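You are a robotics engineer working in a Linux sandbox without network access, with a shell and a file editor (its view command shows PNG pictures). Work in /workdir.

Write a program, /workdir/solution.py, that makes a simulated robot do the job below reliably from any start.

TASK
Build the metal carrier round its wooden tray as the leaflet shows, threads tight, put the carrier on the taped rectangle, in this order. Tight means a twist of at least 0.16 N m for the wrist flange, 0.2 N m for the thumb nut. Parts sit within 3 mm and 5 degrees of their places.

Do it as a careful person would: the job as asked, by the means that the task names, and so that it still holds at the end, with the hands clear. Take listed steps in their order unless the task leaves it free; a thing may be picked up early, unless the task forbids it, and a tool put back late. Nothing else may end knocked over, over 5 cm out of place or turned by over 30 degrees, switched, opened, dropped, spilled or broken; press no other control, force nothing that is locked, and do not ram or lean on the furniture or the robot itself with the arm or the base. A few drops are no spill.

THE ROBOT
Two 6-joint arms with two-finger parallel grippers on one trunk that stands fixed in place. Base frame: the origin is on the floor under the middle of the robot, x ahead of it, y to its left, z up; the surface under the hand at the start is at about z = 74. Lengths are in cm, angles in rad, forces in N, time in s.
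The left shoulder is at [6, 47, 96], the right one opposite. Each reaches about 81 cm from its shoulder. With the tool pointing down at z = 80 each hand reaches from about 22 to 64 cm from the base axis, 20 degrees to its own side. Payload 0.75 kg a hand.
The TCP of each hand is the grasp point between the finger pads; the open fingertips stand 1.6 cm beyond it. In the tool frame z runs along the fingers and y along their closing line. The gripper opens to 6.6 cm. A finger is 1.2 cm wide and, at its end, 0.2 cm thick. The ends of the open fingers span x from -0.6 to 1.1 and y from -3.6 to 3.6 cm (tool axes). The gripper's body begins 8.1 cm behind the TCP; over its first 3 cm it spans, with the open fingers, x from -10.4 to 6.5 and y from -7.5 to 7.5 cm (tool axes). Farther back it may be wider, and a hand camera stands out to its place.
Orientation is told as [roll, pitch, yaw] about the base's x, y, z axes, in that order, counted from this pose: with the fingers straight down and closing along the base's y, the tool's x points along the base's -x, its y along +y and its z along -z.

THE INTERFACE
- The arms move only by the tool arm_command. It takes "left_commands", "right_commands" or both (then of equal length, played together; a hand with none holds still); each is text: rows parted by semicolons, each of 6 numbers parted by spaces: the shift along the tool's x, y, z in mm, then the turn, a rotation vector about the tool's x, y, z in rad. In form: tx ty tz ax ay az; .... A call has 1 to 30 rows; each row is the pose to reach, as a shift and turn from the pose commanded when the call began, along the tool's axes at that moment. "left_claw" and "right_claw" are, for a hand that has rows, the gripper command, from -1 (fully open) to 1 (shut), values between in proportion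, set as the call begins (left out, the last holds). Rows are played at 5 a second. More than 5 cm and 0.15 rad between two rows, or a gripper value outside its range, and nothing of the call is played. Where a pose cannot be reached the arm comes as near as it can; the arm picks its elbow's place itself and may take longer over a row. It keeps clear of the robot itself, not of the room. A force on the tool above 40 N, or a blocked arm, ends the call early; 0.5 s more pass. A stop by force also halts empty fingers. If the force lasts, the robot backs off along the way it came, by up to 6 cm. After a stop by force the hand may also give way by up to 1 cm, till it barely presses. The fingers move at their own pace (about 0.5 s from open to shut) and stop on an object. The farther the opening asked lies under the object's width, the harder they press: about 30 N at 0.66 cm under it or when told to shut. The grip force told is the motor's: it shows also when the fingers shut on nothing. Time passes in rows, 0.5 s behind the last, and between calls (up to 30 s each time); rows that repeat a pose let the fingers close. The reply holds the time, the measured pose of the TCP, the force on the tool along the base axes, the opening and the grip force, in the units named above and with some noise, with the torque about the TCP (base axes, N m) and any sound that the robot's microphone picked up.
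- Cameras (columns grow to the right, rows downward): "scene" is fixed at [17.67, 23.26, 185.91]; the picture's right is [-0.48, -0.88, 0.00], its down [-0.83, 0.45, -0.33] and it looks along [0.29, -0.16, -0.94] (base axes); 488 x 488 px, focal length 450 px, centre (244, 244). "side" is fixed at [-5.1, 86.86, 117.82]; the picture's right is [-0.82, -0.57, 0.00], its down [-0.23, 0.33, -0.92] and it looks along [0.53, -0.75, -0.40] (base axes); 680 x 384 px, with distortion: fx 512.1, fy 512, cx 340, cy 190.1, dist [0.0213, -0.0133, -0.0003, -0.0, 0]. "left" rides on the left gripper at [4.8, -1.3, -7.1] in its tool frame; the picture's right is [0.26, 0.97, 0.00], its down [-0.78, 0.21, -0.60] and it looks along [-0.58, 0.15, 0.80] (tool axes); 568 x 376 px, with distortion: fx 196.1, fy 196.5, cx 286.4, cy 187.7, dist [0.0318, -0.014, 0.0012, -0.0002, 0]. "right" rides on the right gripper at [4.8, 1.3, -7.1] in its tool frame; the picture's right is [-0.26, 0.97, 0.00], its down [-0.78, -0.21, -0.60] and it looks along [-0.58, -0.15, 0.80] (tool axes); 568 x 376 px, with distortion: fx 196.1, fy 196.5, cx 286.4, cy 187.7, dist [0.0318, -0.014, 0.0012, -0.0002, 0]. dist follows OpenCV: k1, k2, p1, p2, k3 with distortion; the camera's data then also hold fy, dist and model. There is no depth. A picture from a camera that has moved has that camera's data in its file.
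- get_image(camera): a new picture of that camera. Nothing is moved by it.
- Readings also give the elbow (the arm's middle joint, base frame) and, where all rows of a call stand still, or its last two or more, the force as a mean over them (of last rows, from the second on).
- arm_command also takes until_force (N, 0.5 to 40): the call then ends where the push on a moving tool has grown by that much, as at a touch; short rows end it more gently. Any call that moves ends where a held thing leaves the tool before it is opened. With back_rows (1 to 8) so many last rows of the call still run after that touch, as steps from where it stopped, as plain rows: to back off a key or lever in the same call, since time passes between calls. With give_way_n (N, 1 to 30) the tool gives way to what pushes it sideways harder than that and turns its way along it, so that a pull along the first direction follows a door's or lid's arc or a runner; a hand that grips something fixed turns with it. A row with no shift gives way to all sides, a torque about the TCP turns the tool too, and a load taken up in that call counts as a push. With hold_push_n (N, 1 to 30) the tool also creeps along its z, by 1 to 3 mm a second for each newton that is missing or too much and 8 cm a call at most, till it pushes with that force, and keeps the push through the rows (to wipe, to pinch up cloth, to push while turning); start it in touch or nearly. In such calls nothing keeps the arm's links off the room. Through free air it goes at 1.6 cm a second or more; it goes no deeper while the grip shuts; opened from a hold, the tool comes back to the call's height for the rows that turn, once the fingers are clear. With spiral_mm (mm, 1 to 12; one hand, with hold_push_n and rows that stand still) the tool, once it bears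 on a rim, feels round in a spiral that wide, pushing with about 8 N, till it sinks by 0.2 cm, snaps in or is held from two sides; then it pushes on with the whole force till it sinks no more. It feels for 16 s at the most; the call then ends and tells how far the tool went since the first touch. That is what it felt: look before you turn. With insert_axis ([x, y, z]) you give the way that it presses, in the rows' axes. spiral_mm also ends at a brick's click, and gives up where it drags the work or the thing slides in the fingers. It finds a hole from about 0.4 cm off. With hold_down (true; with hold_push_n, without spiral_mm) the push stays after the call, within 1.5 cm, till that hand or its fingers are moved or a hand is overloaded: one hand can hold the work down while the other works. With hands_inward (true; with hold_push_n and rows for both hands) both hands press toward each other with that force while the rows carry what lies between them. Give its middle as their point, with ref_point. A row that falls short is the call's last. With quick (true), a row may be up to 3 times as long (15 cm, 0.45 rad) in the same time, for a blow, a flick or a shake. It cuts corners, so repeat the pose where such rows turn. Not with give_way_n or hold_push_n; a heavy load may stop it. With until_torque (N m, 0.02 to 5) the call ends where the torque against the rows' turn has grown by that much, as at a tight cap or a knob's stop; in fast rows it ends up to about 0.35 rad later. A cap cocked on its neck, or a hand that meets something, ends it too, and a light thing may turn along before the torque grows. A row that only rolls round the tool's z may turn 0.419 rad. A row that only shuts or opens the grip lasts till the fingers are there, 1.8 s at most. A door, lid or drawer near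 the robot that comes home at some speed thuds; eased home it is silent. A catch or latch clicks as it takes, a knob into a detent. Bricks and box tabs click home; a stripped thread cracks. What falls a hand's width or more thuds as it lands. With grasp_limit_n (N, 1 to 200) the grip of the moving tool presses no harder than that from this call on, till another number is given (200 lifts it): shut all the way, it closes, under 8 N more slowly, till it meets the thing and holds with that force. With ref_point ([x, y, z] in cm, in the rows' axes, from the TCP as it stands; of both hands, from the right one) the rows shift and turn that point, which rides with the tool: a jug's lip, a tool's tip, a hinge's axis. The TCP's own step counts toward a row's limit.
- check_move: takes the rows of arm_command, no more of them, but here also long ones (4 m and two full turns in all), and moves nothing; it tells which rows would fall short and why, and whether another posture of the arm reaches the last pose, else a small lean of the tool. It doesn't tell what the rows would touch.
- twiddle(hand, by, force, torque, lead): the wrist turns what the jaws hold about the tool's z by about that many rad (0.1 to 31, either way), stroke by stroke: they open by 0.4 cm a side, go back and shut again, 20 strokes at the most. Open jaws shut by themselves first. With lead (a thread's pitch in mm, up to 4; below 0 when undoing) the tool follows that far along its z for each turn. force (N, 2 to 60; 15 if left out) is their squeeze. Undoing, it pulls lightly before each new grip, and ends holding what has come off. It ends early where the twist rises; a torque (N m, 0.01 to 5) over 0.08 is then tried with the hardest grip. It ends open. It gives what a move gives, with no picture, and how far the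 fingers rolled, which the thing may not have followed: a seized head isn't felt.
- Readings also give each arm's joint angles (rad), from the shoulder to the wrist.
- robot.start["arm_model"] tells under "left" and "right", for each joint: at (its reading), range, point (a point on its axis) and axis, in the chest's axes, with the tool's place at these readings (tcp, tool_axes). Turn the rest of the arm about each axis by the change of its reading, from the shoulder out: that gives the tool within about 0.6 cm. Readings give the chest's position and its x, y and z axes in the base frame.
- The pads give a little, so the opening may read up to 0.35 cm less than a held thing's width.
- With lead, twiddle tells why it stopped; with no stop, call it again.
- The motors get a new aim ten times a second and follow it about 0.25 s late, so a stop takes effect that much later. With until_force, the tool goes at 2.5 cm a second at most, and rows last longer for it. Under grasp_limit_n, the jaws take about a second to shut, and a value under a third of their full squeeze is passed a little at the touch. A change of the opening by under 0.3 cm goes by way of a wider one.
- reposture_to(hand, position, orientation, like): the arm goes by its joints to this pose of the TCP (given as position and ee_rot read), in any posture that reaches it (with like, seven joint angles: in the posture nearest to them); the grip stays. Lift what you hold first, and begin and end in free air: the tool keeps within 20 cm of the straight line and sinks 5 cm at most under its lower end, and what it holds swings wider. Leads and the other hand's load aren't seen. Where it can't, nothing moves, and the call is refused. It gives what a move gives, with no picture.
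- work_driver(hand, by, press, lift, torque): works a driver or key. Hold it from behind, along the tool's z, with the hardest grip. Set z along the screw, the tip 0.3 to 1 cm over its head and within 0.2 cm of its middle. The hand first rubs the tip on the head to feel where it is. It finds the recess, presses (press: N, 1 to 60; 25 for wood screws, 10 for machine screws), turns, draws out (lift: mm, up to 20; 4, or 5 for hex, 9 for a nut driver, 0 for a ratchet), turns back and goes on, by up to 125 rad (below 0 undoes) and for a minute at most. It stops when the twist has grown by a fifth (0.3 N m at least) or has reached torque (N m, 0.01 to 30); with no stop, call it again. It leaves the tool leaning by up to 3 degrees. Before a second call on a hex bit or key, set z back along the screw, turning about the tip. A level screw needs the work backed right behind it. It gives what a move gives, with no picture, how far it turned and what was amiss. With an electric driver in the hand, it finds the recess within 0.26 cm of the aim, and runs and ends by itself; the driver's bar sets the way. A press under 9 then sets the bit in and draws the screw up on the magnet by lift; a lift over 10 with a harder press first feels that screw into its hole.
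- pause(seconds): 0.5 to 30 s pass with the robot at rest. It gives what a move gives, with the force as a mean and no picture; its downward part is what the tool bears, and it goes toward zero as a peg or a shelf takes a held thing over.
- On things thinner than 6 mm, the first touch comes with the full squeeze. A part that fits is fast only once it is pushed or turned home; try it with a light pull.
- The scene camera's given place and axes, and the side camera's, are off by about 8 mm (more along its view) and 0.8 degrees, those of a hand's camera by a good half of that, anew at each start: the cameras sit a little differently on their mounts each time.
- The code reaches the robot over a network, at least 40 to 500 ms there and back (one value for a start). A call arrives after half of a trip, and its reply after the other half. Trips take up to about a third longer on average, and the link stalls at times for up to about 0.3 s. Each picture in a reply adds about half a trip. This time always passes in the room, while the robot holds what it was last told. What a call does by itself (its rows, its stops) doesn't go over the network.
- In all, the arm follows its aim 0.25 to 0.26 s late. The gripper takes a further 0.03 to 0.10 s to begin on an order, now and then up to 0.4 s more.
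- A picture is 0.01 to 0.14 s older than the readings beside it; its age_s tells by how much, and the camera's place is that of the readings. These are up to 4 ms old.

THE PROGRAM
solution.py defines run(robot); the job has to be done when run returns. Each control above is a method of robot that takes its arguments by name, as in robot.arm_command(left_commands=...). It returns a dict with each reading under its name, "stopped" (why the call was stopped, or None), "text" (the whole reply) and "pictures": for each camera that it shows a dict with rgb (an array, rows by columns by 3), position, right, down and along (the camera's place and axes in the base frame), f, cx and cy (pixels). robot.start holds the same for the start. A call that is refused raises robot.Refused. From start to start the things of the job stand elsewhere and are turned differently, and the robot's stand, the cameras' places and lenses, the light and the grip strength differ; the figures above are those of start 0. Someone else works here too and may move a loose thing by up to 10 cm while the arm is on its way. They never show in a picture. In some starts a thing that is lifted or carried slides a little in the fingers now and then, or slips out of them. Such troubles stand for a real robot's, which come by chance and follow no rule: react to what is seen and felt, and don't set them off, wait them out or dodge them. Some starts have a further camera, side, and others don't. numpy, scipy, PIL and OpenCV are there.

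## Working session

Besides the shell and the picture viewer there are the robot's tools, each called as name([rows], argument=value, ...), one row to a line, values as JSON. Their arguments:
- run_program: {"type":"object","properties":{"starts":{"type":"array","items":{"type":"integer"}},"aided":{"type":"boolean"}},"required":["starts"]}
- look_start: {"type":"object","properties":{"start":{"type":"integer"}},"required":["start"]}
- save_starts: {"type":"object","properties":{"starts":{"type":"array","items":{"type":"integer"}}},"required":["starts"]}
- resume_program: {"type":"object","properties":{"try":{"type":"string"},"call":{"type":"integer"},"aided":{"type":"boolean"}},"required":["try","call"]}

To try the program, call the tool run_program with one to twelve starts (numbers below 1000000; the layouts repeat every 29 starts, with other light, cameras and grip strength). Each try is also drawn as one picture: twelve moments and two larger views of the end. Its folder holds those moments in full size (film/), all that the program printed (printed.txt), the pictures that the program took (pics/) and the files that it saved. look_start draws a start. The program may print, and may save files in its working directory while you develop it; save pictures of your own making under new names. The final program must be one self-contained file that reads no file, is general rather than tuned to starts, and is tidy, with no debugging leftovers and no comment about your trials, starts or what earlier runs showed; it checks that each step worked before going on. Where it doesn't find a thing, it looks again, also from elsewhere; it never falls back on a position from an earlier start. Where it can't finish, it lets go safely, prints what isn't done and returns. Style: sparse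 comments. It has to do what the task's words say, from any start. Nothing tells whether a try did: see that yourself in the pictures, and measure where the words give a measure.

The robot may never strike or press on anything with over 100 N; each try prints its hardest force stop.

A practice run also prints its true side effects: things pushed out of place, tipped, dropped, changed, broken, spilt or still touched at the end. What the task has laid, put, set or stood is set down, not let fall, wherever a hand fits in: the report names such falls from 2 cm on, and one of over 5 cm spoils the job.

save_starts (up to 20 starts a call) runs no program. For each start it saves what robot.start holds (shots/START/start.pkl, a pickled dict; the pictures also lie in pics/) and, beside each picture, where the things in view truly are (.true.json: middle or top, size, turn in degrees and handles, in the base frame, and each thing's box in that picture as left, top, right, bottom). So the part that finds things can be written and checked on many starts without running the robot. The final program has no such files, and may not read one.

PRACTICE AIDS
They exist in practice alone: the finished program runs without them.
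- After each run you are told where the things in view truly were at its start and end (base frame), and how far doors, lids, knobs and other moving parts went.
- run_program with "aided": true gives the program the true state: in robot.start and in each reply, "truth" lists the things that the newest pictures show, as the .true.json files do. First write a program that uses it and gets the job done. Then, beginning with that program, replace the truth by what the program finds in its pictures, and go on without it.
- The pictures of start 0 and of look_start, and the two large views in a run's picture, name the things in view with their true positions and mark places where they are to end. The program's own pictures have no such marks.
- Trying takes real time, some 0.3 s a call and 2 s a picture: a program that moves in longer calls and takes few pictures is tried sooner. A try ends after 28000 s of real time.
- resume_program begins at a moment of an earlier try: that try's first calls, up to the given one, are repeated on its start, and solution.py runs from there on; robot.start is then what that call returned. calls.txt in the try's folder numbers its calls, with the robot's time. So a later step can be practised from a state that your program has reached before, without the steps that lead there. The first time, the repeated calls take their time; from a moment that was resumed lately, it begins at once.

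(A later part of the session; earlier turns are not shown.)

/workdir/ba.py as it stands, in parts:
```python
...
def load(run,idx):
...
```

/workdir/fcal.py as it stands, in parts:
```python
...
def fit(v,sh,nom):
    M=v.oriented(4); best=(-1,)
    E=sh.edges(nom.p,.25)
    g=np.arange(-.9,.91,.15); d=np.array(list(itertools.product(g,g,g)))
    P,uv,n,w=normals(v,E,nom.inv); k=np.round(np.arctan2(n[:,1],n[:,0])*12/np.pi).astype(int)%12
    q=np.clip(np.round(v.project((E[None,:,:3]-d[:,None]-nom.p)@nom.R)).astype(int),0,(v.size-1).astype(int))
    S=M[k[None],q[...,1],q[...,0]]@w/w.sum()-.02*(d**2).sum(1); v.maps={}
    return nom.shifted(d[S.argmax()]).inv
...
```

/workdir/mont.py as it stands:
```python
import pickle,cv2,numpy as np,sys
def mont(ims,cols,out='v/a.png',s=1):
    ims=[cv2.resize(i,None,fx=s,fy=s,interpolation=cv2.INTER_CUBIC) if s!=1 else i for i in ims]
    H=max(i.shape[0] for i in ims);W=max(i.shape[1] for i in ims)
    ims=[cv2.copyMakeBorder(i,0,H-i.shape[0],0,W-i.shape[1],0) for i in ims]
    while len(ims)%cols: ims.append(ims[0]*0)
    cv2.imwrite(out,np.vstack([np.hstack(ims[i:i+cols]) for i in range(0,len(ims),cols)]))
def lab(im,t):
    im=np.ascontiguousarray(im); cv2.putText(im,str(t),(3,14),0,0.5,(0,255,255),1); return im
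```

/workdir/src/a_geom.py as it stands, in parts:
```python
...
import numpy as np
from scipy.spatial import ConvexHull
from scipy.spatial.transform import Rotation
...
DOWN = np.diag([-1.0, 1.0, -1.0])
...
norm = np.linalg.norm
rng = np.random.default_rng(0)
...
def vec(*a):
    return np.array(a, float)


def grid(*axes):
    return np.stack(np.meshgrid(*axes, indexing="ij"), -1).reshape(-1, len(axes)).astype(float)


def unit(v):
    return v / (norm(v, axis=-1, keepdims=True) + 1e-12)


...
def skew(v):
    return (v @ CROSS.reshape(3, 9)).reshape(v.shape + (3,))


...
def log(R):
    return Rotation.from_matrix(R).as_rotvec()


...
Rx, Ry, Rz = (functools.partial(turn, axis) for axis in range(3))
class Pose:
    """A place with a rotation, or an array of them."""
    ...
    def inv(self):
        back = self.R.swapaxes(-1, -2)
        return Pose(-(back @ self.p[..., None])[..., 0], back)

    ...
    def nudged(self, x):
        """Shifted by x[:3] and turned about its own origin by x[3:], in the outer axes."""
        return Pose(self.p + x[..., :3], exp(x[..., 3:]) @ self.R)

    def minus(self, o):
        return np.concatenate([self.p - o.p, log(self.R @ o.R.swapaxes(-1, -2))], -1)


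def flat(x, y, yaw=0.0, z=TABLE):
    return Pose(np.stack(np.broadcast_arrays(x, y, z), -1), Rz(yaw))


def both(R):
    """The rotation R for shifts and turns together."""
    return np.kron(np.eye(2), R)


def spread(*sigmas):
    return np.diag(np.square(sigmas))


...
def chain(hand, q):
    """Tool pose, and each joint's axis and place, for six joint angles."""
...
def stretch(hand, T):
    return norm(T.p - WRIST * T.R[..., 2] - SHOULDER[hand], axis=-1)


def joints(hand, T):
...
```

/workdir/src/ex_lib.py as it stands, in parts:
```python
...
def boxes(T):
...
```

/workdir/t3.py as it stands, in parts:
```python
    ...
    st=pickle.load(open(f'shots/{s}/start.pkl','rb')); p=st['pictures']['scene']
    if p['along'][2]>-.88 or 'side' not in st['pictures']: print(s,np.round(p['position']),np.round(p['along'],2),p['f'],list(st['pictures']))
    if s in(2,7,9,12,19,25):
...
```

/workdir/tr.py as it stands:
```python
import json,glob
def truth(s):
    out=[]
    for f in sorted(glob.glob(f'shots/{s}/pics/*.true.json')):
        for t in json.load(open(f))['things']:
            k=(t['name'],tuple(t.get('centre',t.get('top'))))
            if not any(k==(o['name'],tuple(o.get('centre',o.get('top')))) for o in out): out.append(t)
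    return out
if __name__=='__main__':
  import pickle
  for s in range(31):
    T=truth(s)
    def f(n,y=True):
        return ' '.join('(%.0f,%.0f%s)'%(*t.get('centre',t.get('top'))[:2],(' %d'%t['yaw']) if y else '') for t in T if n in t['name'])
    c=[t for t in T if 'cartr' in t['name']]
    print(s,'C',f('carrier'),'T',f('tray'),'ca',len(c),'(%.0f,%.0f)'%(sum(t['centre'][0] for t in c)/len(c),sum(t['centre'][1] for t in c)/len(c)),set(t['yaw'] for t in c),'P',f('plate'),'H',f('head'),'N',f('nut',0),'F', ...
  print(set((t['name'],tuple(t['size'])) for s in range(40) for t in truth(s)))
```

View /workdir/v/a.png

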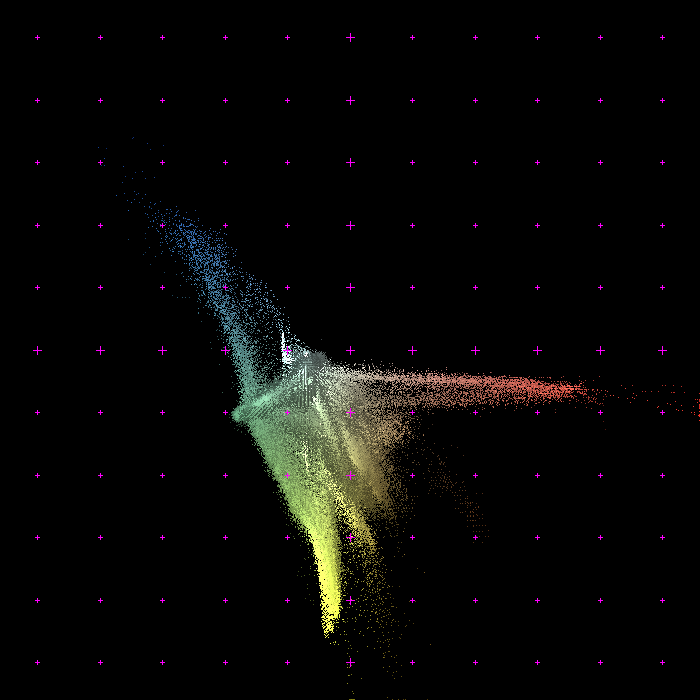

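```bash
cd /workdir && cat > src/b_shape.py <<'E'


# ---------------------------------------------------------------- shapes

GROUND, WARM, RED, BLUE, GREY, WHITE, DARK, TAPE, OTHER = range(9)
SIDES = (-1, 1)


def circle(c, r, n, axis=EZ):
    u = unit(np.cross(axis, EY if abs(axis[1]) < 0.9 else EX))
    t = np.arange(n)[:, None] * 2 * PI / n
    return np.asarray(c, float) + r * (np.cos(t) * u + np.sin(t) * np.cross(axis, u))


def oblong(x, y, z):
    return np.array([(-x, -y, z), (x, -y, z), (x, y, z), (-x, y, z)], float)


class Shape:
    """A rigid thing: edges and colours for the cameras, solids that hide things, boxes to keep clear of."""
    FACES = 12

    def __init__(self):
        self.lines, self.cones, self.cache = [], [], {}
        self.solids, self.boxes, self.spots = np.zeros((0, self.FACES, 4)), np.zeros((0, 2, 3)), np.zeros((0, 5))

    def line(self, a, b, w=1.0, n1=(0, 0, 0), n2=(0, 0, 0)):
        self.lines.append(np.r_[a, b, n1, n2, w].astype(float))

    def loop(self, pts, w=1.0, normal=(0, 0, 0)):
        for a, b in zip(pts, np.roll(pts, -1, 0)):
            self.line(a, b, w, normal, normal)

    def ring(self, c, r, w=1.0, axis=EZ):
        self.loop(circle(c, r * 1.006, 20, axis), w)

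    def solid(self, pts, w=0.0):
        pts = np.asarray(pts, float)
        eq = ConvexHull(pts).equations
        eq = eq[np.unique(eq.round(4) + 0.0, axis=0, return_index=True)[1]]
        self.solids = np.r_[self.solids, [np.r_[eq, np.tile([0, 0, 0, -1.0], (self.FACES - len(eq), 1))]]]
        on = np.abs(pts @ eq[:, :3].T + eq[:, 3]) < 1e-3
        for i, j in itertools.combinations(range(len(pts)), 2) if w else ():
            faces = np.flatnonzero(on[i] & on[j])
            if len(faces) == 2:
                self.line(pts[i], pts[j], w, eq[faces[0], :3], eq[faces[1], :3])

    def block(self, x, y, z, w=1.0):
        self.solid(grid(x, y, z), w)

    def cone(self, a, b, ra, rb=None, w=1.0, ends=(0, 0)):
        a, b, rb = vec(*a), vec(*b), rb or ra
        axis = unit(b - a)
        self.solid(np.r_[circle(a, ra * 0.98, 10, axis), circle(b, rb * 0.98, 10, axis)])
        self.cones.append((a, b, ra, rb, w))
        for c, r, e in ((a, ra, ends[0]), (b, rb, ends[1])):
            if e:
                self.ring(c, r, e, axis)

    def post(self, x, z, r, w=1.0, ends=(0, 1)):
        self.cone((x, 0, z[0]), (x, 0, z[1]), r, r, w, ends)

    def bulk(self, x, y, z):
        ends = np.c_[x, y, z]
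        self.boxes = np.r_[self.boxes, [[ends.mean(0), np.abs(ends[1] - ends[0]) / 2]]]

    def paint(self, pts, colour, w=1.0):
        pts = np.asarray(pts, float).reshape(-1, 3)
        self.spots = np.r_[self.spots, np.c_[pts, np.tile([colour, w / len(pts)], (len(pts), 1))]]

    def edges(self, eye, step):
        """Points, directions and weights of the edges that face the eye."""
        if step not in self.cache:
            out = [np.zeros((0, 13))]
            for L in self.lines:
                d = L[3:6] - L[:3]
                n = max(1, int(round(norm(d) / step)))
                rest = np.r_[unit(d), L[6:12], L[12] * min(1.0, norm(d) / n / step)]
                out.append(np.c_[L[:3] + (np.arange(n)[:, None] + 0.5) / n * d, np.tile(rest, (n, 1))])
            self.cache[step] = np.vstack(out)
        E = self.cache[step]
        f1, f2 = (np.sum((eye - E[:, :3]) * E[:, i:i + 3], 1) for i in (6, 9))
        crease = (np.minimum(f1, f2) > 0) & (np.abs(f1 - f2) > 1e-9)
        out = [np.c_[E[:, :6], E[:, 12] * np.where(crease, 0.6, 1)][np.maximum(f1, f2) >= 0]]
        for a, b, ra, rb, w in self.cones:
            axis, length = unit(b - a), norm(b - a)
            along = (eye - a) @ axis
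            off = eye - a - along * axis
            c = (ra + (rb - ra) * along / length) / (norm(off) + 1e-9)
            if w and abs(c) < 0.95:
                n = max(1, int(round(length / step)))
                t = (np.arange(n)[:, None] + 0.5) / n
                for s in SIDES:
                    r = c * unit(off) + s * np.sqrt(1 - c * c) * skew(axis) @ unit(off)
                    d = b + rb * r - a - ra * r
                    rest = np.r_[unit(d), w * min(1.0, length / n / step)]
                    out.append(np.c_[a + ra * r + t * d, np.tile(rest, (n, 1))])
        return np.vstack(out)

    def hides(self, eye, pts, margin):
        """Which points lie behind or inside this shape, seen from the eye."""
        S = self.solids.astype(np.float32)
        at_eye = (S[:, :, :3] @ eye + S[:, :, 3] - margin).astype(np.float32)
        rate = S[:, :, :3] @ (pts - eye).T.astype(np.float32)
        rate[np.abs(rate) < 1e-7] = 1e-7
        t = -at_eye[:, :, None] / rate
        enter, leave = np.where(rate < 0, t, 0).max(1), np.where(rate > 0, t, 1).min(1)
        return (np.minimum(leave, 1) > np.maximum(enter, 0)).any(0)

    def balls(self):
        """Centres and radii of balls that cover the boxes."""
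        if "balls" not in self.cache:
            out = []
            for middle, half in self.boxes:
                r = np.clip(half.min(), 0.15, 1.5)
                span = np.maximum(half - r, 0)
                pts = middle + grid(*(np.linspace(-s, s, 1 + int(np.ceil(2 * s / 2.2))) for s in span))
                out.append(np.c_[pts, np.full(len(pts), r)])
            self.cache["balls"] = np.vstack(out)
        return self.cache["balls"]
E
cat > src/c_parts.py <<'E'


ROD, ROD_TOP, SLOT, HANDLE, HANDLE_Z, FRAME = 9.7, 17.8, 8.1, 12.9, 5.4, 0.3
PITCH, NIPPLE = 3.4, 5.58


def carrier_shape(x=10.6, y=9.37, win_x=5.55, win_y=7.85, ear_x=13.6, ear_y=4.45, post=3.8, bar=0.56, rod=0.29,
                  stop=1.35, tab=0.65, jaw=2.35, gap=0.22, flare=0.38, cheek=0.6):
    S = Shape()
    S.block((-4, 4), (-10.8, -y), (0, tab))
    S.bulk((-x, x), (-10.8, y), (0, FRAME))
    for s in SIDES:
        for xs, ys in (((s * win_x, s * x), (-y, y)), ((-win_x, win_x), (s * win_y, s * y)),
                       ((s * x, s * ear_x), (-ear_y, ear_y))):
            S.loop(grid(xs, ys, [FRAME])[[0, 1, 3, 2]])
        S.block((-3, 3), (s * 9.1, s * 9.35), (FRAME, stop))
        S.post(s * ROD, (FRAME, ROD_TOP - 0.2), rod, ends=(0.5, 0))
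        S.cone((s * ROD, 0, ROD_TOP - 0.2), (s * ROD, 0, ROD_TOP), rod, 0.2, ends=(0, 1))
        S.cone((s * HANDLE, 0.8 - post, HANDLE_Z), (s * HANDLE, post - 0.8, HANDLE_Z), bar)
        S.bulk((-3, 3), (s * 9.1, s * 9.35), (0, stop))
        S.bulk((s * ROD - 0.3, s * ROD + 0.3), (-0.3, 0.3), (0, ROD_TOP))
        S.bulk((s * HANDLE - 0.6, s * HANDLE + 0.6), (-4.4, 4.4), (0, HANDLE_Z + 0.6))
        for t in SIDES:
            S.cone((s * HANDLE, t * post, 0.8), (s * HANDLE, t * post, HANDLE_Z - 0.8), bar)
            S.bulk((s * SLOT - cheek, s * SLOT + cheek), (t * 4.6, t * 7.1), (0, jaw))
            for k in SIDES:
                S.solid([(s * SLOT + k * dx, t * dy, z) for dy in (4.6, 7.0)
                         for dx, z in ((gap, FRAME), (cheek, FRAME), (flare, jaw), (cheek, jaw))], 1)
    S.paint(grid((-3, -1.5, 0, 1.5, 3), [-10.1], [tab]), RED, 1.5)
    S.paint(grid((-9.5, -6.6, 6.6, 9.5), (-8, -3, 3, 8), [FRAME]), GREY, 1.5)
    S.paint(grid((-HANDLE, HANDLE), (-2.5, 0, 2.5), [HANDLE_Z]), DARK, 0.5)
    return S


def tray_shape(x=7.3, y=8.9, z=2.2, wall=0.36, floor=0.55, rib=1.0, rib_half=0.52, rib_x=6.8):
    S = Shape()
    S.block((-x, x), (-y, y), (0, floor), 0)
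    S.bulk((-x, x), (-y, y), (0, floor))
    for outline in (oblong(x, y, z), oblong(x - wall, y - wall, z), oblong(x, y, 0)):
        S.loop(outline)
    for s in SIDES:
        for xs, ys in (((s * x, s * (x - wall)), (-y, y)), ((-x, x), (s * y, s * (y - wall)))):
            S.block(xs, ys, (0, z), 0)
            S.bulk(xs, ys, (0, z))
        for middle in (0.5 * s * PITCH, 1.5 * s * PITCH):
            S.block((-rib_x, rib_x), (middle - rib_half, middle + rib_half), (floor, rib))
        S.block((-rib_x, rib_x), (s * (2.5 * PITCH - rib_half), s * (y - wall)), (floor, rib))
    S.paint(grid((-6, -2, 2, 6), (-7.6, -2.5, 2.5, 7.6), [1.5]), WARM, 2)
    S.paint(np.r_[grid((-9, 9), (-6, 0, 6), [0]), grid((-5, 0, 5), (-10.6, 10.6), [0])], GROUND, 0.7)
    return S


def cartridge_shape(base=1.0, shoulder=0.9, neck=0.7, bullet=0.64, x1=1.1, x2=1.9, x3=3.35, r5=0.5, r6=0.1):
    S = Shape()
    S.cone((-6.8, 0, 0), (x1, 0, 0), base, shoulder, ends=(2, 0))
    S.cone((x1, 0, 0), (x2, 0, 0), shoulder, neck)
    S.cone((x2, 0, 0), (x3, 0, 0), neck, ends=(0, 1.5))
    S.cone((x3, 0, 0), (4.3, 0, 0), bullet)
    S.cone((4.3, 0, 0), (5.5, 0, 0), bullet, r5)
    S.cone((5.5, 0, 0), (6.8, 0, 0), r5, r6, w=2)
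    S.bulk((-6.8, 2), (-1, 1), (-1, 1))
    S.bulk((2, 6.8), (-0.6, 0.6), (-0.6, 0.6))
    S.paint(grid((-6, -4, -2, 0, 2, 4, 5), (-0.45, 0.45), [0.3]), WARM)
    return S


def pad_shape(x=7.2, y=8.5, z=1.1, floor=0.4, rib=0.55):
    S = Shape()
    S.block((-x, x), (-y, y), (0, floor))
    S.bulk((-x, x), (-y, y), (0, floor))
    for middle in PITCH * np.arange(-2.5, 3):
        S.block((-x, x), np.clip((middle - rib, middle + rib), -y, y), (floor, z), 0.6)
    S.paint(grid((-5.5, 0, 5.5), PITCH * np.arange(-1.5, 2), [z]), DARK, 1)
    S.paint(grid((-6, -2, 2, 6), (-7.5, -3.4, 0, 3.4, 7.5), [z]), OTHER, 1)
    S.paint(np.r_[grid((-9, 9), (-6, 0, 6), [0]), grid((-5, 0, 5), (-10.3, 10.3), [0])], GROUND, 0.7)
    return S


def plate_shape(x=0.2, y=6.6, z=15.0, shoulder=12.1, tab=4.2, a=3.3, az=11.2, bz=6.9, sill=2.0, c=1.4, cz=5.3,
                d=2.1, e=5.3, f=0.65, fz=6.0):
    S = Shape()
    for ys, zs in (((-y, y), (0, shoulder)), ((-tab, tab), (shoulder, z))):
        S.block((-x, x), ys, zs, 0)
        S.bulk((-x, x), ys, zs)
    half = [(y, 0), (y, shoulder), (tab, shoulder), (tab, z)]
    outline = half + [(-u, v) for u, v in half[::-1]]
    holes = [[(-a, az), (a, az), (0, bz)], [(-c, sill), (c, sill), (0, cz)]]
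    holes += [[(s * d, sill), (s * e, sill), (s * f, fz)] for s in SIDES]
    for s in SIDES:
        S.loop([(s * x, u, v) for u, v in outline])
        for hole in holes:
            S.loop([(s * x, u, v) for u, v in hole], 0.5, s * EX)
    for u, v in outline:
        S.line((-x, u, v), (x, u, v), 2)
    S.paint(grid([0], (-3, 0, 3), [z]), OTHER)
    return S


def rack_shape(x=4.3, y=7.0, z=2.8, board=1.0, slot=2.5, gap=0.25):
    S = Shape()
    S.block((-x, x), (-y, y), (0, board))
    S.bulk((-x, x), (-y, y), (0, z))
    for xs in ((-x, -slot - gap), (gap - slot, slot - gap), (slot + gap, x)):
        S.block(xs, (-y, y), (board, z))
    S.paint(grid((-3.5, 0, 3.5), (-6, -2, 2, 6), [z]), WARM, 2)
    S.paint(np.r_[grid((-6.5, 6.5), (-5, 0, 5), [0]), grid((-3, 3), (-9, 9), [0])], GROUND, 0.7)
    return S


def head_shape(x=10.8, y=2.0, bar=0.5, hole=0.35, body_x=3.58, body_y=1.82, body=3.4, k0=4.52, k1=6.58, ky=1.65,
               kz=2.9, nut=0.69, nut_z=3.2, nipple=0.34, nipple_z=4.4, stud=0.33, stud_z=4.6):
    S = Shape()
    S.block((-x, x), (-y, y), (0, bar))
    S.block((-body_x, body_x), (-body_y, body_y), (bar, body))
    S.post(0, (body, stud_z), stud, ends=(0.5, 1))
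    S.bulk((-x, x), (-y, y), (0, bar))
    S.bulk((-k1, k1), (-body_y, body_y), (0, body))
    for s in SIDES:
        S.ring((s * ROD, 0, bar), hole, 2)
        S.block((s * k0, s * k1), (-ky, ky), (bar, kz))
        S.post(s * NIPPLE, (nut_z, nipple_z), nipple)
        S.ring((s * NIPPLE, 0, nut_z), nut)
    for u in (-NIPPLE, 0, NIPPLE):
        S.bulk((u - 0.35, u + 0.35), (-0.35, 0.35), (body, stud_z))
    S.paint(grid((-NIPPLE, NIPPLE), [0], [nut_z + 0.3]), WARM, 0.6)
    S.paint(grid((-9.5, -8, 8, 9.5), (-1.1, 1.1), [bar]), GREY, 1)
    S.paint(grid((-3, -1, 1, 3), (-1, 1), [body]), OTHER, 1)
    S.paint(np.r_[grid((-8, -3, 3, 8), (-4.5, 4.5), [0]), grid((-12.5, 12.5), [0], [0])], GROUND, 1)
    return S


def round_shape(r, z, colour):
    S = Shape()
    S.bulk((-r, r), (-r, r), (0, z))
    S.paint(circle((0, 0, z), 0.6 * r, 6), colour, 2)
    S.paint(circle((0, 0, z), r + 0.9, 10), GROUND, 1)
    return S


def nut_shape(r=1.27, z=1.5, hole=0.36):
    S = round_shape(r, z, WARM)
    S.post(0, (0, z), r, ends=(0.7, 1))
    S.ring((0, 0, z), hole, 1.5)
    return S


def flange_shape(r=2.1, z=3.6, under=2.5, stem=1.1):
    S = round_shape(r, z, GREY)
    S.post(0, (under, z), r, 0.6, ends=(0.4, 1))
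    S.post(0, (0, under), stem, 0.5, ends=(0.4, 0))
    return S


def coupler_shape(r=0.8, z=2.9, sleeve=1.3, neck=0.66, collar=0.7, under=2.55, hole=0.3):
    S = round_shape(r, z, BLUE)
    S.post(0, (0, sleeve), r, 0.6, ends=(0.6, 0.3))
    S.post(0, (sleeve, under), neck, 0.6, ends=(0, 0))
    S.post(0, (under, z), collar, ends=(1, 1))
    S.ring((0, 0, z), hole)
    return S


def tape_shape(x=16.5, y=12.5, band=1.2):
    S = Shape()
    S.loop(oblong(x, y, 0))
    S.loop(oblong(x - band, y - band, 0))
    corners = oblong(x - band / 2, y - band / 2, 0)
    S.paint(np.linspace(corners, np.roll(corners, 1, 0), 7), TAPE)
    return S


def leaflet_shape(y=21.0, run=11.0, z=29.0):
    S = Shape()
    corners = np.array([(0, -y, 0), (0, y, 0), (run, y, z), (run, -y, z)], float)
    S.loop(corners)
    S.solid(np.r_[corners + 0.1 * EX, [(2 * run, -y, 0), (2 * run, y, 0)]])
    for t in np.arange(0, 1, 0.125):
        S.bulk((t * run, 2 * run), (-y, y), (0, (t + 0.125) * z))
    rim = corners.mean(0) + (corners - corners.mean(0)) * 0.93
    S.paint(np.linspace(rim, np.roll(rim, 1, 0), 6), WHITE, 2)
    S.paint(grid([-2], np.linspace(-19, 19, 8), [0]), GROUND, 1)
    return S


TIP = vec(0.43, 0, 1.5)


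@functools.cache
def finger_shape(width):
    S = Shape()
    for s in SIDES:
        def at(x, z, out=0.0):
            return vec(x, s * (width / 2 + 0.1 - 0.107 * z + out), z)
        S.line(at(0.89, 1.5), at(-0.04, 1.5), 2)
        S.line(at(-0.04, 1.5), at(-2.29, -4.5))
        S.line(at(0.3, -0.21), at(-1.49, -5), 0.6)
        S.line(at(0.3, -0.21), at(1.07, -4.16), 0.6)
        S.line(at(0.89, 1.5, 0.3), at(1.65, -2.35, 1.6))
        S.solid([at(x, z, out) for xs, z, thick in (((-0.04, 0.89), 1.5, 0.3), ((-3.04, 2.8), -6.5, 3.1))
                 for x in xs for out in (0, thick)])
    return S


@functools.cache
def hand_balls(hand, width):
    """Balls that cover the hand in the tool's frame, the fingers first."""
    out = []
    for back in (0.15, 0.55, 1.1, 1.8, 2.7, 3.9, 5.5, 7.3):
        r = 0.15 + 0.17 * back
        for s, x in itertools.product(SIDES, np.linspace(r - 0.04 - 0.375 * back, 0.89 + 0.2 * back - r, 3)):
            out.append((x, s * (width / 2 - 0.06 + 0.107 * back + r), 1.5 - back, r))
    side = 1.3 * SIGN[hand]
    return np.r_[out, grid((-1.3, 1.3), np.linspace(-6, 6, 7), [-9.2], [1.6]), grid([0], (-2.5, 2.5), [-11.5], [3]),
                 grid((-8.7, -6, -3.5), (-1.2, 1.2), [-11.5], [2.3]), grid([0], [0], (-15, -18, -21), [3.3]),
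                 [(5.3, side, -8.3, 1.4), (3.6, side, -9.6, 1.6)]]
E
cat > src/d_vision.py <<'E'


# ---------------------------------------------------------------- vision

def ramp(x, a, b):
    return np.clip((x - a) / (b - a), 0, 1)


class View:
    """A picture with its lens; its pose has x to the right, y down and z along the view."""

    def __init__(self, pic):
        self.rgb = np.asarray(pic["rgb"])
        u, _, vt = np.linalg.svd(np.c_[pic["right"], pic["down"], pic["along"]])
        self.told = self.pose = Pose(pic["position"], u @ vt)
        self.f = vec(pic["f"], pic.get("fy", pic["f"]))
        self.c = vec(pic["cx"], pic["cy"]) - 0.5
        self.dist = np.array(pic.get("dist", np.zeros(5)), float)
        self.size = vec(*self.rgb.shape[1::-1])
        self.smooth = cv2.GaussianBlur(self.rgb.astype(np.float32), (0, 0), 0.7)
        r, g, b = cv2.split(self.smooth)
        total = r + g + b + 40
        self.feat = cv2.merge([np.sqrt(total / 3) / 5, 4 * (2 * g - r - b) / total, 2.5 * (r - b) / total])
        self.maps = {}

    def project(self, P):
        x, y = (P[..., i] / np.maximum(P[..., 2], 0.5) for i in (0, 1))
        k1, k2, p1, p2, _ = self.dist
        r2 = np.minimum(x * x + y * y, 3.5)
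        k = 1 + k1 * r2 + k2 * r2 * r2
        return np.stack([x * k + 2 * p1 * x * y + p2 * (r2 + 2 * x * x),
                         y * k + p1 * (r2 + 2 * y * y) + 2 * p2 * x * y], -1) * self.f + self.c

    def inside(self, uv, border=3):
        return np.all((uv > border) & (uv < self.size - 1 - border), -1)

    def pick(self, maps, layer, uv, outside):
        at = np.clip(uv + 0.5, 0, self.size - 1).astype(int)
        return np.where(self.inside(uv, 0), maps[layer, at[..., 1], at[..., 0]], outside)

    def soften(self, name, size):
        """The maps of that name, each spread over so many pixels."""
        if (name, size) not in self.maps:
            disc = cv2.getStructuringElement(cv2.MORPH_ELLIPSE, (2 * int(size / 3) + 1,) * 2)
            self.maps[name, size] = np.array([cv2.GaussianBlur(cv2.dilate(m, disc), (0, 0), 0.35 * size)
                                              for m in getattr(self, name)])
        return self.maps[name, size]

    @functools.cached_property
    def oriented(self):
        """For 12 directions, how much of an edge with that normal lies at each pixel."""
        gx, gy = (cv2.Sobel(self.feat, cv2.CV_32F, i, 1 - i, ksize=3) / 8 for i in (1, 0))
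        xx, xy, yy = (sum(cv2.split(m)) for m in (gx * gx, gx * gy, gy * gy))
        length = np.hypot(xx - yy, 2 * xy) + 1e-9
        power, c, s = (xx + yy) / (xx + yy + 0.05 ** 2), (xx - yy) / length / 2, xy / length
        turns = np.arange(12, dtype=np.float32) * np.float32(PI / 6)
        return [power * np.square(np.square(np.square(0.5 + c * np.cos(a) + s * np.sin(a)))) for a in turns]

    @functools.cached_property
    def colours(self):
        """How much each pixel has of each colour, with the table's green as the white balance."""
        r, g, b = cv2.split(self.smooth + 5)
        u, v, light = np.log(r / g), np.log(b / g), (r + g + b) / 3
        green = (u < -0.13) & (v < -0.07) & (v > -0.35) & (g > 55)
        level = 105.0
        if green.sum() > 2000:
            u, v, level = u - np.median(u[green]) - 0.25, v - np.median(v[green]) - 0.18, np.median(light[green])
        out = np.zeros((9,) + u.shape, np.float32)
        out[TAPE] = ramp(-v, 0.4, 0.65) * ramp(u, 0.24, 0.14)
        fringe = ramp(-v, 0.15, 0.25) * ramp(u + 0.4 * v, -0.18, -0.26)
        out[DARK] = ramp(light / level, 0.8, 0.55)
        out[GROUND] = np.maximum(ramp(np.hypot(u + 0.25, v + 0.18), 0.19, 0.09), np.maximum(out[TAPE], fringe))
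        out[RED] = ramp(u, 0.3, 0.55) * ramp(v, -0.5, -0.3)
        out[WARM] = ramp(u - v, 0.15, 0.4) * ramp(u, -0.04, 0.1) * (1 - out[RED])
        out[BLUE] = ramp(v - u, 0.2, 0.5)
        out[GREY] = ramp(np.hypot(u, v), 0.26, 0.14) * ramp(light / level, 0.5, 0.7)
        out[WHITE] = out[GREY] * ramp(light / level, 1.1, 1.4)
        out[OTHER] = 1 - out[GROUND]
        return out


def unhidden(view, pts, others):
    """Which points of the camera's frame are in the picture with nothing before them."""
    seen = (pts[:, 2] > 2) & view.inside(view.project(pts))
    for shape, rel, margin in others:
        back = rel.inv
        seen[seen] = ~shape.hides(back.p, back(pts[seen]), margin)
    return seen


def visible(view, shape, rel, others, px=4.0):
    """Place, direction and weight of the edge points that show of a shape at pose rel in the camera's frame."""
    step = 0.1 * 1.5 ** round(np.log(max(px * max(norm(rel.p), 9) / view.f[0], 0.1) / 0.1) / np.log(1.5))
    E = shape.edges(rel.inv.p, round(step, 3))
    return E[unhidden(view, rel(E[:, :3]), [*others, (shape, rel, -0.02)])]


def normals(view, E, rel):
    P = rel(E[:, :3])
    uv = view.project(P)
    t = (view.project(P + 0.01 * E[:, 3:6] @ rel.R.T) - uv) / 0.01
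    w = E[:, 6] * np.minimum(norm(t, axis=1) * P[:, 2] / view.f[0], 1)
    t = unit(t)
    return P, uv, np.c_[-t[:, 1], t[:, 0]], w


def slopes(view, P, n, origin):
    """How far each point moves along its normal in the picture as its body is nudged."""
    uv = view.project(P)
    g = np.stack([np.sum((view.project(P + 0.01 * e) - uv) * n, 1) / 0.01 for e in I3], 1)
    return np.c_[g, np.cross(P - origin, g)]


def matches(view, E, rel, sigma):
    """Soft matches to the picture's edges: residuals in pixels, weights, slopes, and the share matched."""
    P, uv, n, w = normals(view, E, rel)
    reach = int(2.5 * sigma + 2)
    s = np.arange(-reach, reach + 0.01, 0.5)
    at = uv[:, None, None] + s[:, None, None] * n[:, None, None] + vec(-1.5, 0, 1.5)[:, None] * (n[:, ::-1] * (1, -1))[:, None, None]
    at = at.reshape(len(E), -1, 2).astype(np.float32)
    F = cv2.remap(view.feat, at, None, cv2.INTER_LINEAR, borderMode=cv2.BORDER_REPLICATE)
    F = F.reshape(len(E), len(s), 3, 3).mean(2)
    g = norm(F[:, 2:] - F[:, :-2], axis=2)
    a, b, c = g[:, :-2], g[:, 1:-1], g[:, 2:]
    peak = (b >= a) & (b > c)
    off = s[2:-2] + 0.25 * np.where(peak, (a - c) / np.minimum(a - 2 * b + c, -1e-9), 0)
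    p = peak * b ** 2 / (b ** 2 + 0.05 ** 2) * (0.5 + np.minimum(b, 0.4) / 0.8) * np.exp(-0.5 * (off / sigma) ** 2)
    total = p.sum(1)
    share = w @ np.minimum(p.max(1) / 0.5, 1) / (w.sum() + 1e-9)
    return (p * off).sum(1) / (total + 1e-9), w * total / (total + 0.12), slopes(view, P, n, rel.p), share


def tint(view, spots, rels, maps=None):
    """How well the colours of the picture suit the spots, for each of the poses."""
    if not len(spots):
        return np.full(rels.p.shape[:-1], 0.5)
    maps = view.colours if maps is None else maps
    return view.pick(maps, spots[:, 3].astype(int), view.project(rels(spots[:, :3])), 0.4) @ spots[:, 4] / spots[:, 4].sum()


def peaks(points, scores, apart, count):
    """Indices of the best scores that lie apart from each other."""
    out, scores = [], scores.copy()
    while len(out) < count and scores.max() > -np.inf:
        out.append(scores.argmax())
        scores[np.abs(points - points[out[-1]]).max(1) < apart] = -np.inf
    return out


def rough_poses(view, E, spots, rel, root):
    """Searches the poses that root allows, from coarse to fine; gives the best few, in units of root."""
    E = E[::1 + len(E) // 140]
    P, _, n, w = normals(view, E, rel)
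    J = slopes(view, P, n, rel.p) @ root
    power, axes = np.linalg.eigh(2 * J.T @ (J * w[:, None]) / w.sum())
    scale = np.sqrt(np.maximum(power, 1e-6))
    layer = np.round(np.arctan2(n[:, 1], n[:, 0]) * 12 / PI).astype(int) % 12
    kept, reach = np.zeros((1, 6)), 2.6 * scale
    for size, count in ((12, 14), (6, 8), (3, 3)):
        steps = np.floor(reach / size + 0.4)
        if size > 3 and len(kept) * np.prod(2 * np.floor(2 * reach / size + 0.4) + 1) < 5000:
            continue
        stride = size * max(1.0, (len(kept) * np.prod(2 * steps + 1) / 12000) ** 0.3)
        near = grid(*(stride * np.arange(-k, k + 1) for k in np.floor(reach / stride + 0.4)))
        tried = (kept[:, None] + near).reshape(-1, 6)
        Z = (tried / scale) @ axes.T
        rels = rel.nudged(Z @ root.T)
        score = view.pick(view.soften("oriented", size), layer, view.project(rels(E[:, :3])), 0.2) @ w / w.sum()
        score += 0.4 * tint(view, spots, rels) - 0.006 * (Z * Z).sum(1)
        kept, reach = tried[peaks(tried, score, 1.5 * size, count)], np.minimum(reach, 0.6 * stride)
    return (kept / scale) @ axes.T


class Fit:
    """The pose of a shape in the camera's frame, fitted to the picture from a guess with a covariance."""

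    def __init__(self, view, shape, guess, cov, others=()):
        self.rel, self.share, self.tint, self.seen, self.score = guess, 0.0, 0.0, 0.0, -1.0
        E = visible(view, shape, guess, others, 5.0)
        if E[:, 6].sum() < 3:
            return
        root = np.linalg.cholesky(cov)
        spots = shape.spots[unhidden(view, guess(shape.spots[:, :3]), others)]
        tries = [self.refine(view, shape, guess, root, z, others, spots, (2.5, 2, 1.5))
                 for z in rough_poses(view, E, spots, guess, root)]
        z = max(tries, key=lambda t: t[0])[1]
        self.score, z = self.refine(view, shape, guess, root, z, others, spots, (1.2, 1, 1))
        self.off = norm(z)

    def refine(self, view, shape, guess, root, z, others, spots, sigmas):
        self.rel = guess.nudged(root @ z)
        E = visible(view, shape, self.rel, others, 3.5)
        self.seen = E[:, 6].sum()
        if self.seen < 3:
            return -1.0, z
        for sigma in sigmas:
            r, w, J, self.share = matches(view, E, self.rel, sigma)
            w = w * 0.6 / sigma ** 2
            self.info, self.pull = J.T @ (J * w[:, None]), J.T @ (w * r)
            self.at = self.rel
            z = z + np.linalg.solve(root.T @ self.info @ root + np.eye(6), root.T @ self.pull - z)
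            self.rel = guess.nudged(root @ z)
        self.tint = float(tint(view, spots, self.rel))
        return self.share + 0.4 * self.tint - 0.006 * z @ z, z
E
```

```text
(no output)
```

```bash
cd /workdir && cat > src/e_world.py <<'E'


# ---------------------------------------------------------------- things and cameras

def lever(d):
    """How a nudge of one point acts on a point that lies d from it."""
    out = np.eye(6)
    out[:3, 3:] = -skew(d)
    return out


class Mark:
    """Where a thing stands on the table, for as long as nothing moves it."""
    LOOSE = spread(3, 3, 0.01, 0.001, 0.001, 0.3)

    def __init__(self, pose, shift=0.3, turn=0.03):
        self.first = self.pose = flat(*pose.p[:2], pose.yaw)
        self.cov = spread(shift, shift, 0.01, 0.001, 0.001, turn)


class Thing:
    """A part; it stands on the table at its mark, or rides on its base (a hand or another thing) at rel."""

    def __init__(self, name, shape, period):
        self.name, self.shape, self.period = name, shape, period
        self.base = self.rel = self.mark = self.play = None
        self.radius = norm(np.abs(shape.boxes).sum(1), axis=1).max() if len(shape.boxes) else 0.0

    @property
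    def known(self):
        return self.base is not None or self.mark is not None

    @property
    def pose(self):
        return self.mark.pose if self.base is None else self.base.pose @ self.rel

    def stand(self, pose, shift=0.3, turn=0.03):
        self.base, self.mark = None, Mark(pose, shift, turn)

    def ride(self, base, rel, play):
        self.base, self.rel, self.play, self.mark = base, rel, play, None

    def on(self, other):
        return self is other or self.base is other or isinstance(self.base, Thing) and self.base.on(other)


class Eye:
    """The scene camera, with what is known of its errors: x[6:] nudges it."""
    DOUBT = vec(*[1e-3] * 6, 1.0, 1.0, 1.8, 0.012, 0.012, 0.012)

    def __init__(self, name, mount):
        self.name, self.mount, self.x, self.cov = name, mount, np.zeros(12), spread(*self.DOUBT)

    def angles_of(self, view):
        return np.zeros(6)

    def camera(self, q):
        """The camera's pose, and how each error nudges it."""
        return self.mount.nudged(self.x[6:]), np.c_[np.zeros((6, 6)), np.eye(6)]


class Sighting:
    """What one picture says of a mark, or of the fingers where there is none."""

    def __init__(self, eye, q, mark, fit):
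        self.eye, self.q, self.mark = eye, q, mark
        self.rel = fit.at.nudged(np.linalg.solve(fit.info + spread(0.5, 0.5, 0.5, 8, 8, 8), fit.pull))
        arm = lever(self.rel.p)
        noise = arm @ spread(*[0.03] * 3, *[0.0012] * 3) @ arm.T + spread(0.02, 0.02, 0.003 * norm(self.rel.p), *[0.003] * 3)
        self.weight = np.linalg.solve(np.eye(6) + fit.info @ noise, fit.info)

    def terms(self):
        """The miss, and its slopes by the eye's errors and by the mark's pose."""
        cam, J = self.eye.camera(self.q)
        if self.mark is None:
            pose, J[:, :6] = chain(self.eye.name, self.q + self.eye.x[:6])[0], 0
        else:
            pose = self.mark.pose
        into = both(cam.R.T)
        return (cam.inv @ pose).minus(self.rel), -into @ lever(pose.p - cam.p) @ J, into


def adjust(eyes, sightings, rounds=2):
    """Finds the errors of arms and cameras, and the marks, that agree best with all sightings."""
    marks = list({id(s.mark): s.mark for s in sightings if s.mark}.values())
    ends = np.cumsum([0] + [12] * len(eyes) + [6] * len(marks))
    slot = {id(o): np.arange(a, b) for o, a, b in zip(eyes + marks, ends, ends[1:])}
    prior = 1 / np.concatenate([e.DOUBT ** 2 for e in eyes] + [np.diag(Mark.LOOSE)] * len(marks))
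    for again in range(rounds):
        H = np.diag(prior)
        b = -prior * np.concatenate([e.x for e in eyes] + [m.pose.minus(m.first) for m in marks])
        for s in sightings:
            miss, J, by_mark = s.terms()
            at = slot[id(s.eye)]
            if s.mark:
                J, at = np.c_[J, by_mark], np.r_[at, slot[id(s.mark)]]
            s.miss = miss @ s.weight @ miss
            W = s.weight / (1 + s.miss / 15) if again or hasattr(s, "used") else s.weight
            H[np.ix_(at, at)] += J.T @ W @ J
            b[at] -= J.T @ W @ miss
            s.used = True
        cov = np.linalg.inv(H)
        step = cov @ b
        for o in eyes + marks:
            at = slot[id(o)]
            o.cov = cov[np.ix_(at, at)]
            if o in eyes:
                o.x = o.x + step[at]
            else:
                o.pose = o.pose.nudged(step[at])
E
cat > src/f_arm.py <<'E'


# ---------------------------------------------------------------- the arms

LOW = vec(-1.7, -1.2, 0.55, -1.6, 0.14, -2.93)
HIGH = vec(1.9, 1.15, 2.7, 1.6, 1.95, 2.93)
OPEN = 6.6


class Arm(Eye):
    """An arm with its hand camera; x[:6] are the errors of its joint readings."""
    DOUBT = vec(0.02, 0.03, 0.035, 0.05, 0.05, 0.08, 0.4, 0.4, 0.45, 0.006, 0.006, 0.006)
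    STICK = vec(3, 17, 5, 4.5, 5.5, 4.5) / 1000

    def __init__(self, robot, name):
        self.robot, self.name, self.held = robot, name, None
        self.read(robot.start)
        self.aim, self.opening = self.told, self.width
        self.stick, self.sag = self.STICK.copy(), vec(0, -0.004, 0, 0, 0, 0)
        picture = robot.start["pictures"].get(name) or robot.get_image(camera=name)["pictures"][name]
        super().__init__(name, self.told.inv @ View(picture).told)

    def read(self, reply):
        roll, pitch, yaw = reply[self.name + "_ee_rot"]
        self.told = Pose(reply[self.name + "_position"], Rz(yaw) @ Ry(pitch) @ Rx(roll) @ DOWN)
        self.q, self.width = joints(self.name, self.told), reply[self.name + "_gripper_width"]
        self.force, self.reply = vec(*reply[self.name + "_force"]), reply

    def angles_of(self, view):
        self.q = joints(self.name, view.told @ self.mount.inv)
        return self.q

    def camera(self, q):
        tool, axes, points = chain(self.name, q + self.x[:6])
        cam = tool @ self.mount.nudged(self.x[6:])
        return cam, np.c_[np.c_[np.cross(axes, cam.p - points), axes].T, both(tool.R)]

    @property
    def angles(self):
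        return self.q + self.x[:6]

    @property
    def pose(self):
        return chain(self.name, self.angles)[0]

    def strain(self, T):
        """How awkward these tool poses are for the arm; infinite where it cannot take them."""
        q = joints(self.name, T) - self.x[:6]
        reach = np.maximum(stretch(self.name, T), stretch(self.name, chain(self.name, q)[0]))
        cost = (np.maximum(reach - 52, 0) / 4) ** 2 + (np.maximum(0.6 - q[..., 4], 0) / 0.35) ** 2
        cost += 0.5 * q[..., 3] ** 2 + (np.maximum(np.abs(q[..., 5]) - 2.4, 0) / 0.6) ** 2
        return np.where(np.all((q > LOW) & (q < HIGH), -1) & (reach < 59.3), cost, np.inf)

    def play(self, aims, opening=None, **options):
        """Sends aims, as the motors read them; tells whether all of them were played."""
        if opening is not None:
            self.opening = opening
            options[self.name + "_claw"] = float(np.clip(1 - 2 * opening / OPEN, -1, 1))
        for i in range(0, len(aims.p), 30):
            rel = self.aim.inv @ aims[i:i + 30]
            rows = ";".join(" ".join(f"{v:.5f}" for v in row) for row in np.c_[10 * rel.p, log(rel.R)])
            self.read(self.robot.arm_command(**{self.name + "_commands": rows}, **options))
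            if any(words in self.reply["text"] for words in ("now the measured", "out of reach")):
                self.aim = self.told
                return False
            self.aim = aims[i:i + 30][-1]
        return True

    def follow(self, legs, step=3.2, learn=True, **options):
        """Goes along runs of joint angles, each joint's aim leading by what it takes to move it."""
        rows, last = [], joints(self.name, self.aim)
        for leg in legs:
            way = np.diff(leg, axis=0)
            way = np.sign(way) * (np.abs(way) * len(way) > 0.0008)
            aims = np.r_[[last], leg[1:] - self.x[:6] + self.sag + way * self.stick]
            aims[:, 2] = np.maximum(aims[:, 2], 0.5)
            T = chain(self.name, aims)[0]
            d = T[1:].minus(T[:-1])
            pace = np.max([norm(d[:, :3], axis=1) / step, norm(d[:, 3:], axis=1) / min(0.135, 0.07 * step),
                           np.abs(np.diff(aims[:, :3], axis=0)).max(1) / min(0.1, 0.035 * step)], 0)
            s = np.r_[0, np.cumsum(pace + 1e-9)]
            n = int(s[-1]) + 1
            marks = np.linspace(0, s[-1], n + 1)[1:]
            if n > 2:
                marks = np.interp(np.r_[np.arange(0.5, n), n], np.arange(n + 1), np.r_[0, marks])
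            rows += [[np.interp(m, s, column) for column in aims.T] for m in marks]
            last = aims[-1]
        done = self.play(chain(self.name, np.array(rows + rows[-1:] * (n > 4)))[0], **options)
        if done and learn:
            miss = np.clip(leg[-1] - self.angles, -0.012, 0.012)
            self.sag += 0.3 * miss * np.abs(way[-1])
            self.stick = np.clip(self.stick + 0.2 * miss * way[-1], 0.6 * self.STICK, 1.7 * self.STICK)
        return done

    def straight(self, goal, start=None):
        start = start or self.pose
        d = goal.minus(start)
        count = 2 + int(norm(d[:3]) / 0.4 + norm(d[3:]) / 0.03)
        return joints(self.name, start.nudged(np.linspace(0, 1, count)[:, None] * d))

    def line(self, goal, step=1.5, **options):
        return self.follow([self.straight(goal)], step, **options)

    def settle(self, goal, points=(TIP,), within=0.07, height=0.15, tries=5):
        """Corrects the pose till the given points of the tool are where the goal has them."""
        target = joints(self.name, goal)
        for i in range(tries + 1):
            miss = self.pose(points) - goal(points)
            if norm(miss[:, :2], axis=1).max() < within and np.abs(miss[:, 2]).max() < height:
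                return True
            if i < tries:
                error = target - self.angles
                self.follow([np.array([self.angles, self.angles + error * (np.abs(error) > 0.0009)])], 1.5)
        return False

    def jaws(self, opening, rows=3, **options):
        """Sets the fingers while each joint rests in the middle of its friction."""
        return self.play(chain(self.name, np.tile(self.q + self.sag, (rows, 1)))[0], opening, **options)
E
cat > src/g_plan.py <<'E'


# ---------------------------------------------------------------- keeping clear

def box_gaps(boxes, centres, radii):
    """The least gap between balls (last two axes) and boxes given as (rotations, middles, half sizes)."""
    R, middle, half = boxes
    flat_centres = centres.reshape(-1, 3)
    lo, hi = flat_centres.min(0) - 7, flat_centres.max(0) + 7
    extent = (np.abs(R) @ half[..., None])[..., 0]
    near = np.all((middle + extent > lo) & (middle - extent < hi), 1)
    if not near.any():
        return np.full(centres.shape[:-2], 9.0)
    R, middle, half = (a[near].astype(np.float32) for a in boxes)
    local = flat_centres.astype(np.float32) @ R.transpose(1, 2, 0).reshape(3, -1)
    d = np.abs(local.reshape(-1, 3, len(R)) - np.einsum("bi,bij->jb", middle, R)) - half.T
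    gap = np.sqrt(np.square(np.maximum(d, 0)).sum(1)) + np.minimum(d.max(1), 0)
    return (gap.min(1).reshape(centres.shape[:-1]) - radii).min(-1)


def boxes_of(placed):
    """The boxes of (shape, pose) pairs."""
    placed = [(s.boxes, T) for s, T in placed if len(s.boxes)]
    return (np.concatenate([np.zeros((0, 3, 3))] + [np.tile(T.R, (len(b), 1, 1)) for b, T in placed]),
            np.concatenate([np.zeros((0, 3))] + [T(b[:, 0]) for b, T in placed]),
            np.concatenate([np.zeros((0, 3))] + [b[:, 1] for b, T in placed]))


def arm_balls(hand, q, width, load=()):
    """Centres and radii of the balls that cover forearm, hand and load at these joint angles."""
    balls = np.vstack([hand_balls(hand, round(width, 1)), *load])
    tool, _, points = chain(hand, q)
    elbow, wrist = points[..., 2:3, :], points[..., 3:4, :]
    fore = wrist + vec(0.15, 0.35, 0.55, 0.8)[:, None] * (elbow - wrist)
    return np.concatenate([tool(balls[:, :3]), fore], -2), np.r_[balls[:, 3], [3.6] * 4]


def stand_shape():
    S = Shape()
    S.bulk((-30, 17.5), (-65, 65), (40, 84))
    for s in SIDES:
        S.bulk((-4, 15), (s * 37, s * 57), (84, 100))
    return S


def route(start, goal, room, margin):
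    """Joint angles to go by from start to goal; room(q) gives the gap to everything."""
    weights = vec(50, 50, 35, 14, 18, 9)
    ends = np.array([start, goal])
    tight = room(ends) - 0.15

    def clear(q):
        away = norm((q[:, None] - ends) * weights, axis=2)
        return room(q) >= np.minimum((tight + 0.12 * away).min(1), margin)

    def run(a, b):
        return np.linspace(a, b, 3 + int(norm((b - a) * weights) / 1.6))

    for count, wide in ((0, 0), (50, 0.6), (110, 1.0), (220, 1.5)):
        nodes = start + np.clip(rng.uniform(-0.35, 1.35, (count, 1)), 0, 1) * (goal - start)
        d = wide * rng.normal(size=(count, 6)) * (0.15, 0.3, 0.2, 0.1, 0.08, 0.3) * rng.uniform(0.2, 1.3, (count, 1))
        d[:, 1] = -np.abs(d[:, 1])
        d[:, 4] -= (d[:, 1] + d[:, 2]) * np.cos(nodes[:, 3])
        nodes = np.clip(nodes + d, np.minimum(LOW + 0.1, ends.min(0)), np.maximum(HIGH - 0.1, ends.max(0)))
        nodes = np.r_[ends, nodes[clear(nodes)]] if count else ends
        cost, good = norm((nodes[:, None] - nodes) * weights, axis=2) + 5, set()
        for _ in range(2 + 2 * count):
            before = dijkstra(cost, indices=1, return_predecessors=True)[1]
            if before[0] < 0:
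                break
            path = [0]
            while path[-1] != 1:
                path.append(before[path[-1]])
            for a, b in zip(path, path[1:]):
                if (a, b) not in good and not clear(run(nodes[a], nodes[b])).all():
                    cost[a, b] = cost[b, a] = 0
                    break
                good.add((a, b))
            else:
                return [run(nodes[a], nodes[b]) for a, b in zip(path, path[1:])]
    return None
E
sed -i 's/^from scipy.spatial import ConvexHull/from scipy.sparse.csgraph import dijkstra\nfrom scipy.spatial import ConvexHull/' src/a_geom.py
cat > dev.py <<'E'
import pickle,json,sys,glob,time
for _f in sorted(glob.glob('/workdir/src/[a-k]_*.py')): exec(compile(open(_f).read(),_f,'exec'))
from mont import mont,lab
np.set_printoptions(precision=3,suppress=True,linewidth=200)
def draw(view,items,s=3,crop=None,others=(),col=(0,0,255),gam=1):
    im=cv2.resize(view.rgb[:,:,::-1],None,fx=s,fy=s,interpolation=cv2.INTER_CUBIC); allv=[np.zeros((0,2))]
    if gam!=1: im=(255*(im/255.)**gam).astype(np.uint8)
    for sh,rel in items:
        E=visible(view,sh,rel,[(a,b,-0.02) for a,b in items if b is not rel]+list(others),px=3)
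        uv=(view.project(rel(E[:,:3]))+.5)*s-.5; allv.append(uv)
        for u in uv: cv2.circle(im,(int(u[0]*8),int(u[1]*8)),5,col,-1,cv2.LINE_AA,3)
    if isinstance(crop,str):
        uv=np.vstack(allv); a=np.maximum(uv.min(0)-10*s,0).astype(int); b=(uv.max(0)+10*s).astype(int); im=im[a[1]:b[1],a[0]:b[0]]
    elif crop: im=im[crop[1]*s:crop[3]*s,crop[0]*s:crop[2]*s]
    return np.ascontiguousarray(im)
def rectify(view,rel,xr,yr,z,ppc=40,axes=(0,1,2),grid=True):
    xs=np.arange(xr[0],xr[1],1/ppc); ys=np.arange(yr[1],yr[0],-1/ppc)
    P=np.zeros((len(ys),len(xs),3)); P[...,axes[0]]=xs; P[...,axes[1]]=ys[:,None]; P[...,axes[2]]=z
    uv=view.project(P@rel.R.T+rel.p).astype(np.float32)
    im=cv2.remap(np.ascontiguousarray(view.rgb[:,:,::-1]),uv[...,0],uv[...,1],cv2.INTER_CUBIC)
    if grid:
      for x in range(int(np.ceil(xr[0])),int(xr[1])+1):
        u=int(round((x-xr[0])*ppc)); cv2.putText(im,str(x),(u-6,12),0,.4,(0,255,255),1)
        for y in range(int(np.ceil(yr[0])),int(yr[1])+1):
            v=int(round((yr[1]-y)*ppc)); cv2.drawMarker(im,(u,v),(255,0,255),0,5)
      for y in range(int(np.ceil(yr[0])),int(yr[1])+1): cv2.putText(im,str(y),(0,int((yr[1]-y)*ppc)+4),0,.4,(0,255,255),1)
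    return im
def tpose(t):
    T=flat(*t.get('centre',t.get('top'))[:2],np.radians(t['yaw']))
    return T@Pose((0,.7,0)) if t['name']=='carrier' else T
def start(s): return pickle.load(open(f'/workdir/shots/{s}/start.pkl','rb'))
E
python -c "
from dev import *
from tr import truth
from scipy.optimize import least_squares
# leaflet size from ortho corners
for s,uv in((9,[(1647-1464,175),(1793-1464,188),(1811-1464,90),(1645-1464,77)]),(12,[(224,632-488),(364,667-488),(403,563-488),(237,527-488)]),(25,[(131,1153-976),(276,1167-976),(287,1075-976),(118,1059-976)])):
    v=View(start(s)['pictures']['scene'])
    def f(x):
        P=flat(x[0],x[1],x[2])([(0,x[3],0),(0,-x[3],0),(x[4],-x[3],x[5]),(x[4],x[3],x[5])]); return (v.project(v.told.inv(P))-uv).ravel()
    r=least_squares(f,[70,0,0,21,11,29]); print(r.x,r.fun)
print([t for t in truth(0) if 'pad' in t['name']],[ (s,t) for s in range(40) for t in truth(s) if 'pad' in t['name']][:2])
"
```

```text
[78.25  -3.828 -0.004 21.035 15.474 25.395] [ 0.18   0.152  0.261 -0.111 -0.244  0.273 -0.145 -0.311]
[69.269 -3.01   0.052 21.254 15.385 25.354] [-0.05   0.296  0.098 -0.274 -0.088  0.279  0.047 -0.302]
[70.455 13.942 -0.232 21.613 17.18  22.282] [-0.111  0.048 -0.701 -0.127  0.624 -0.19   0.067  0.259]
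[] [(39, {'name': 'grooved rubber pad', 'centre': [36.4, 39.8, 74.5], 'size': [14.4, 17.0, 1.1], 'yaw': -92.0, 'tilt': 0, 'foot_top_z': [74.0, 75.1], 'box': [339, 50, 454, 153]})]
```

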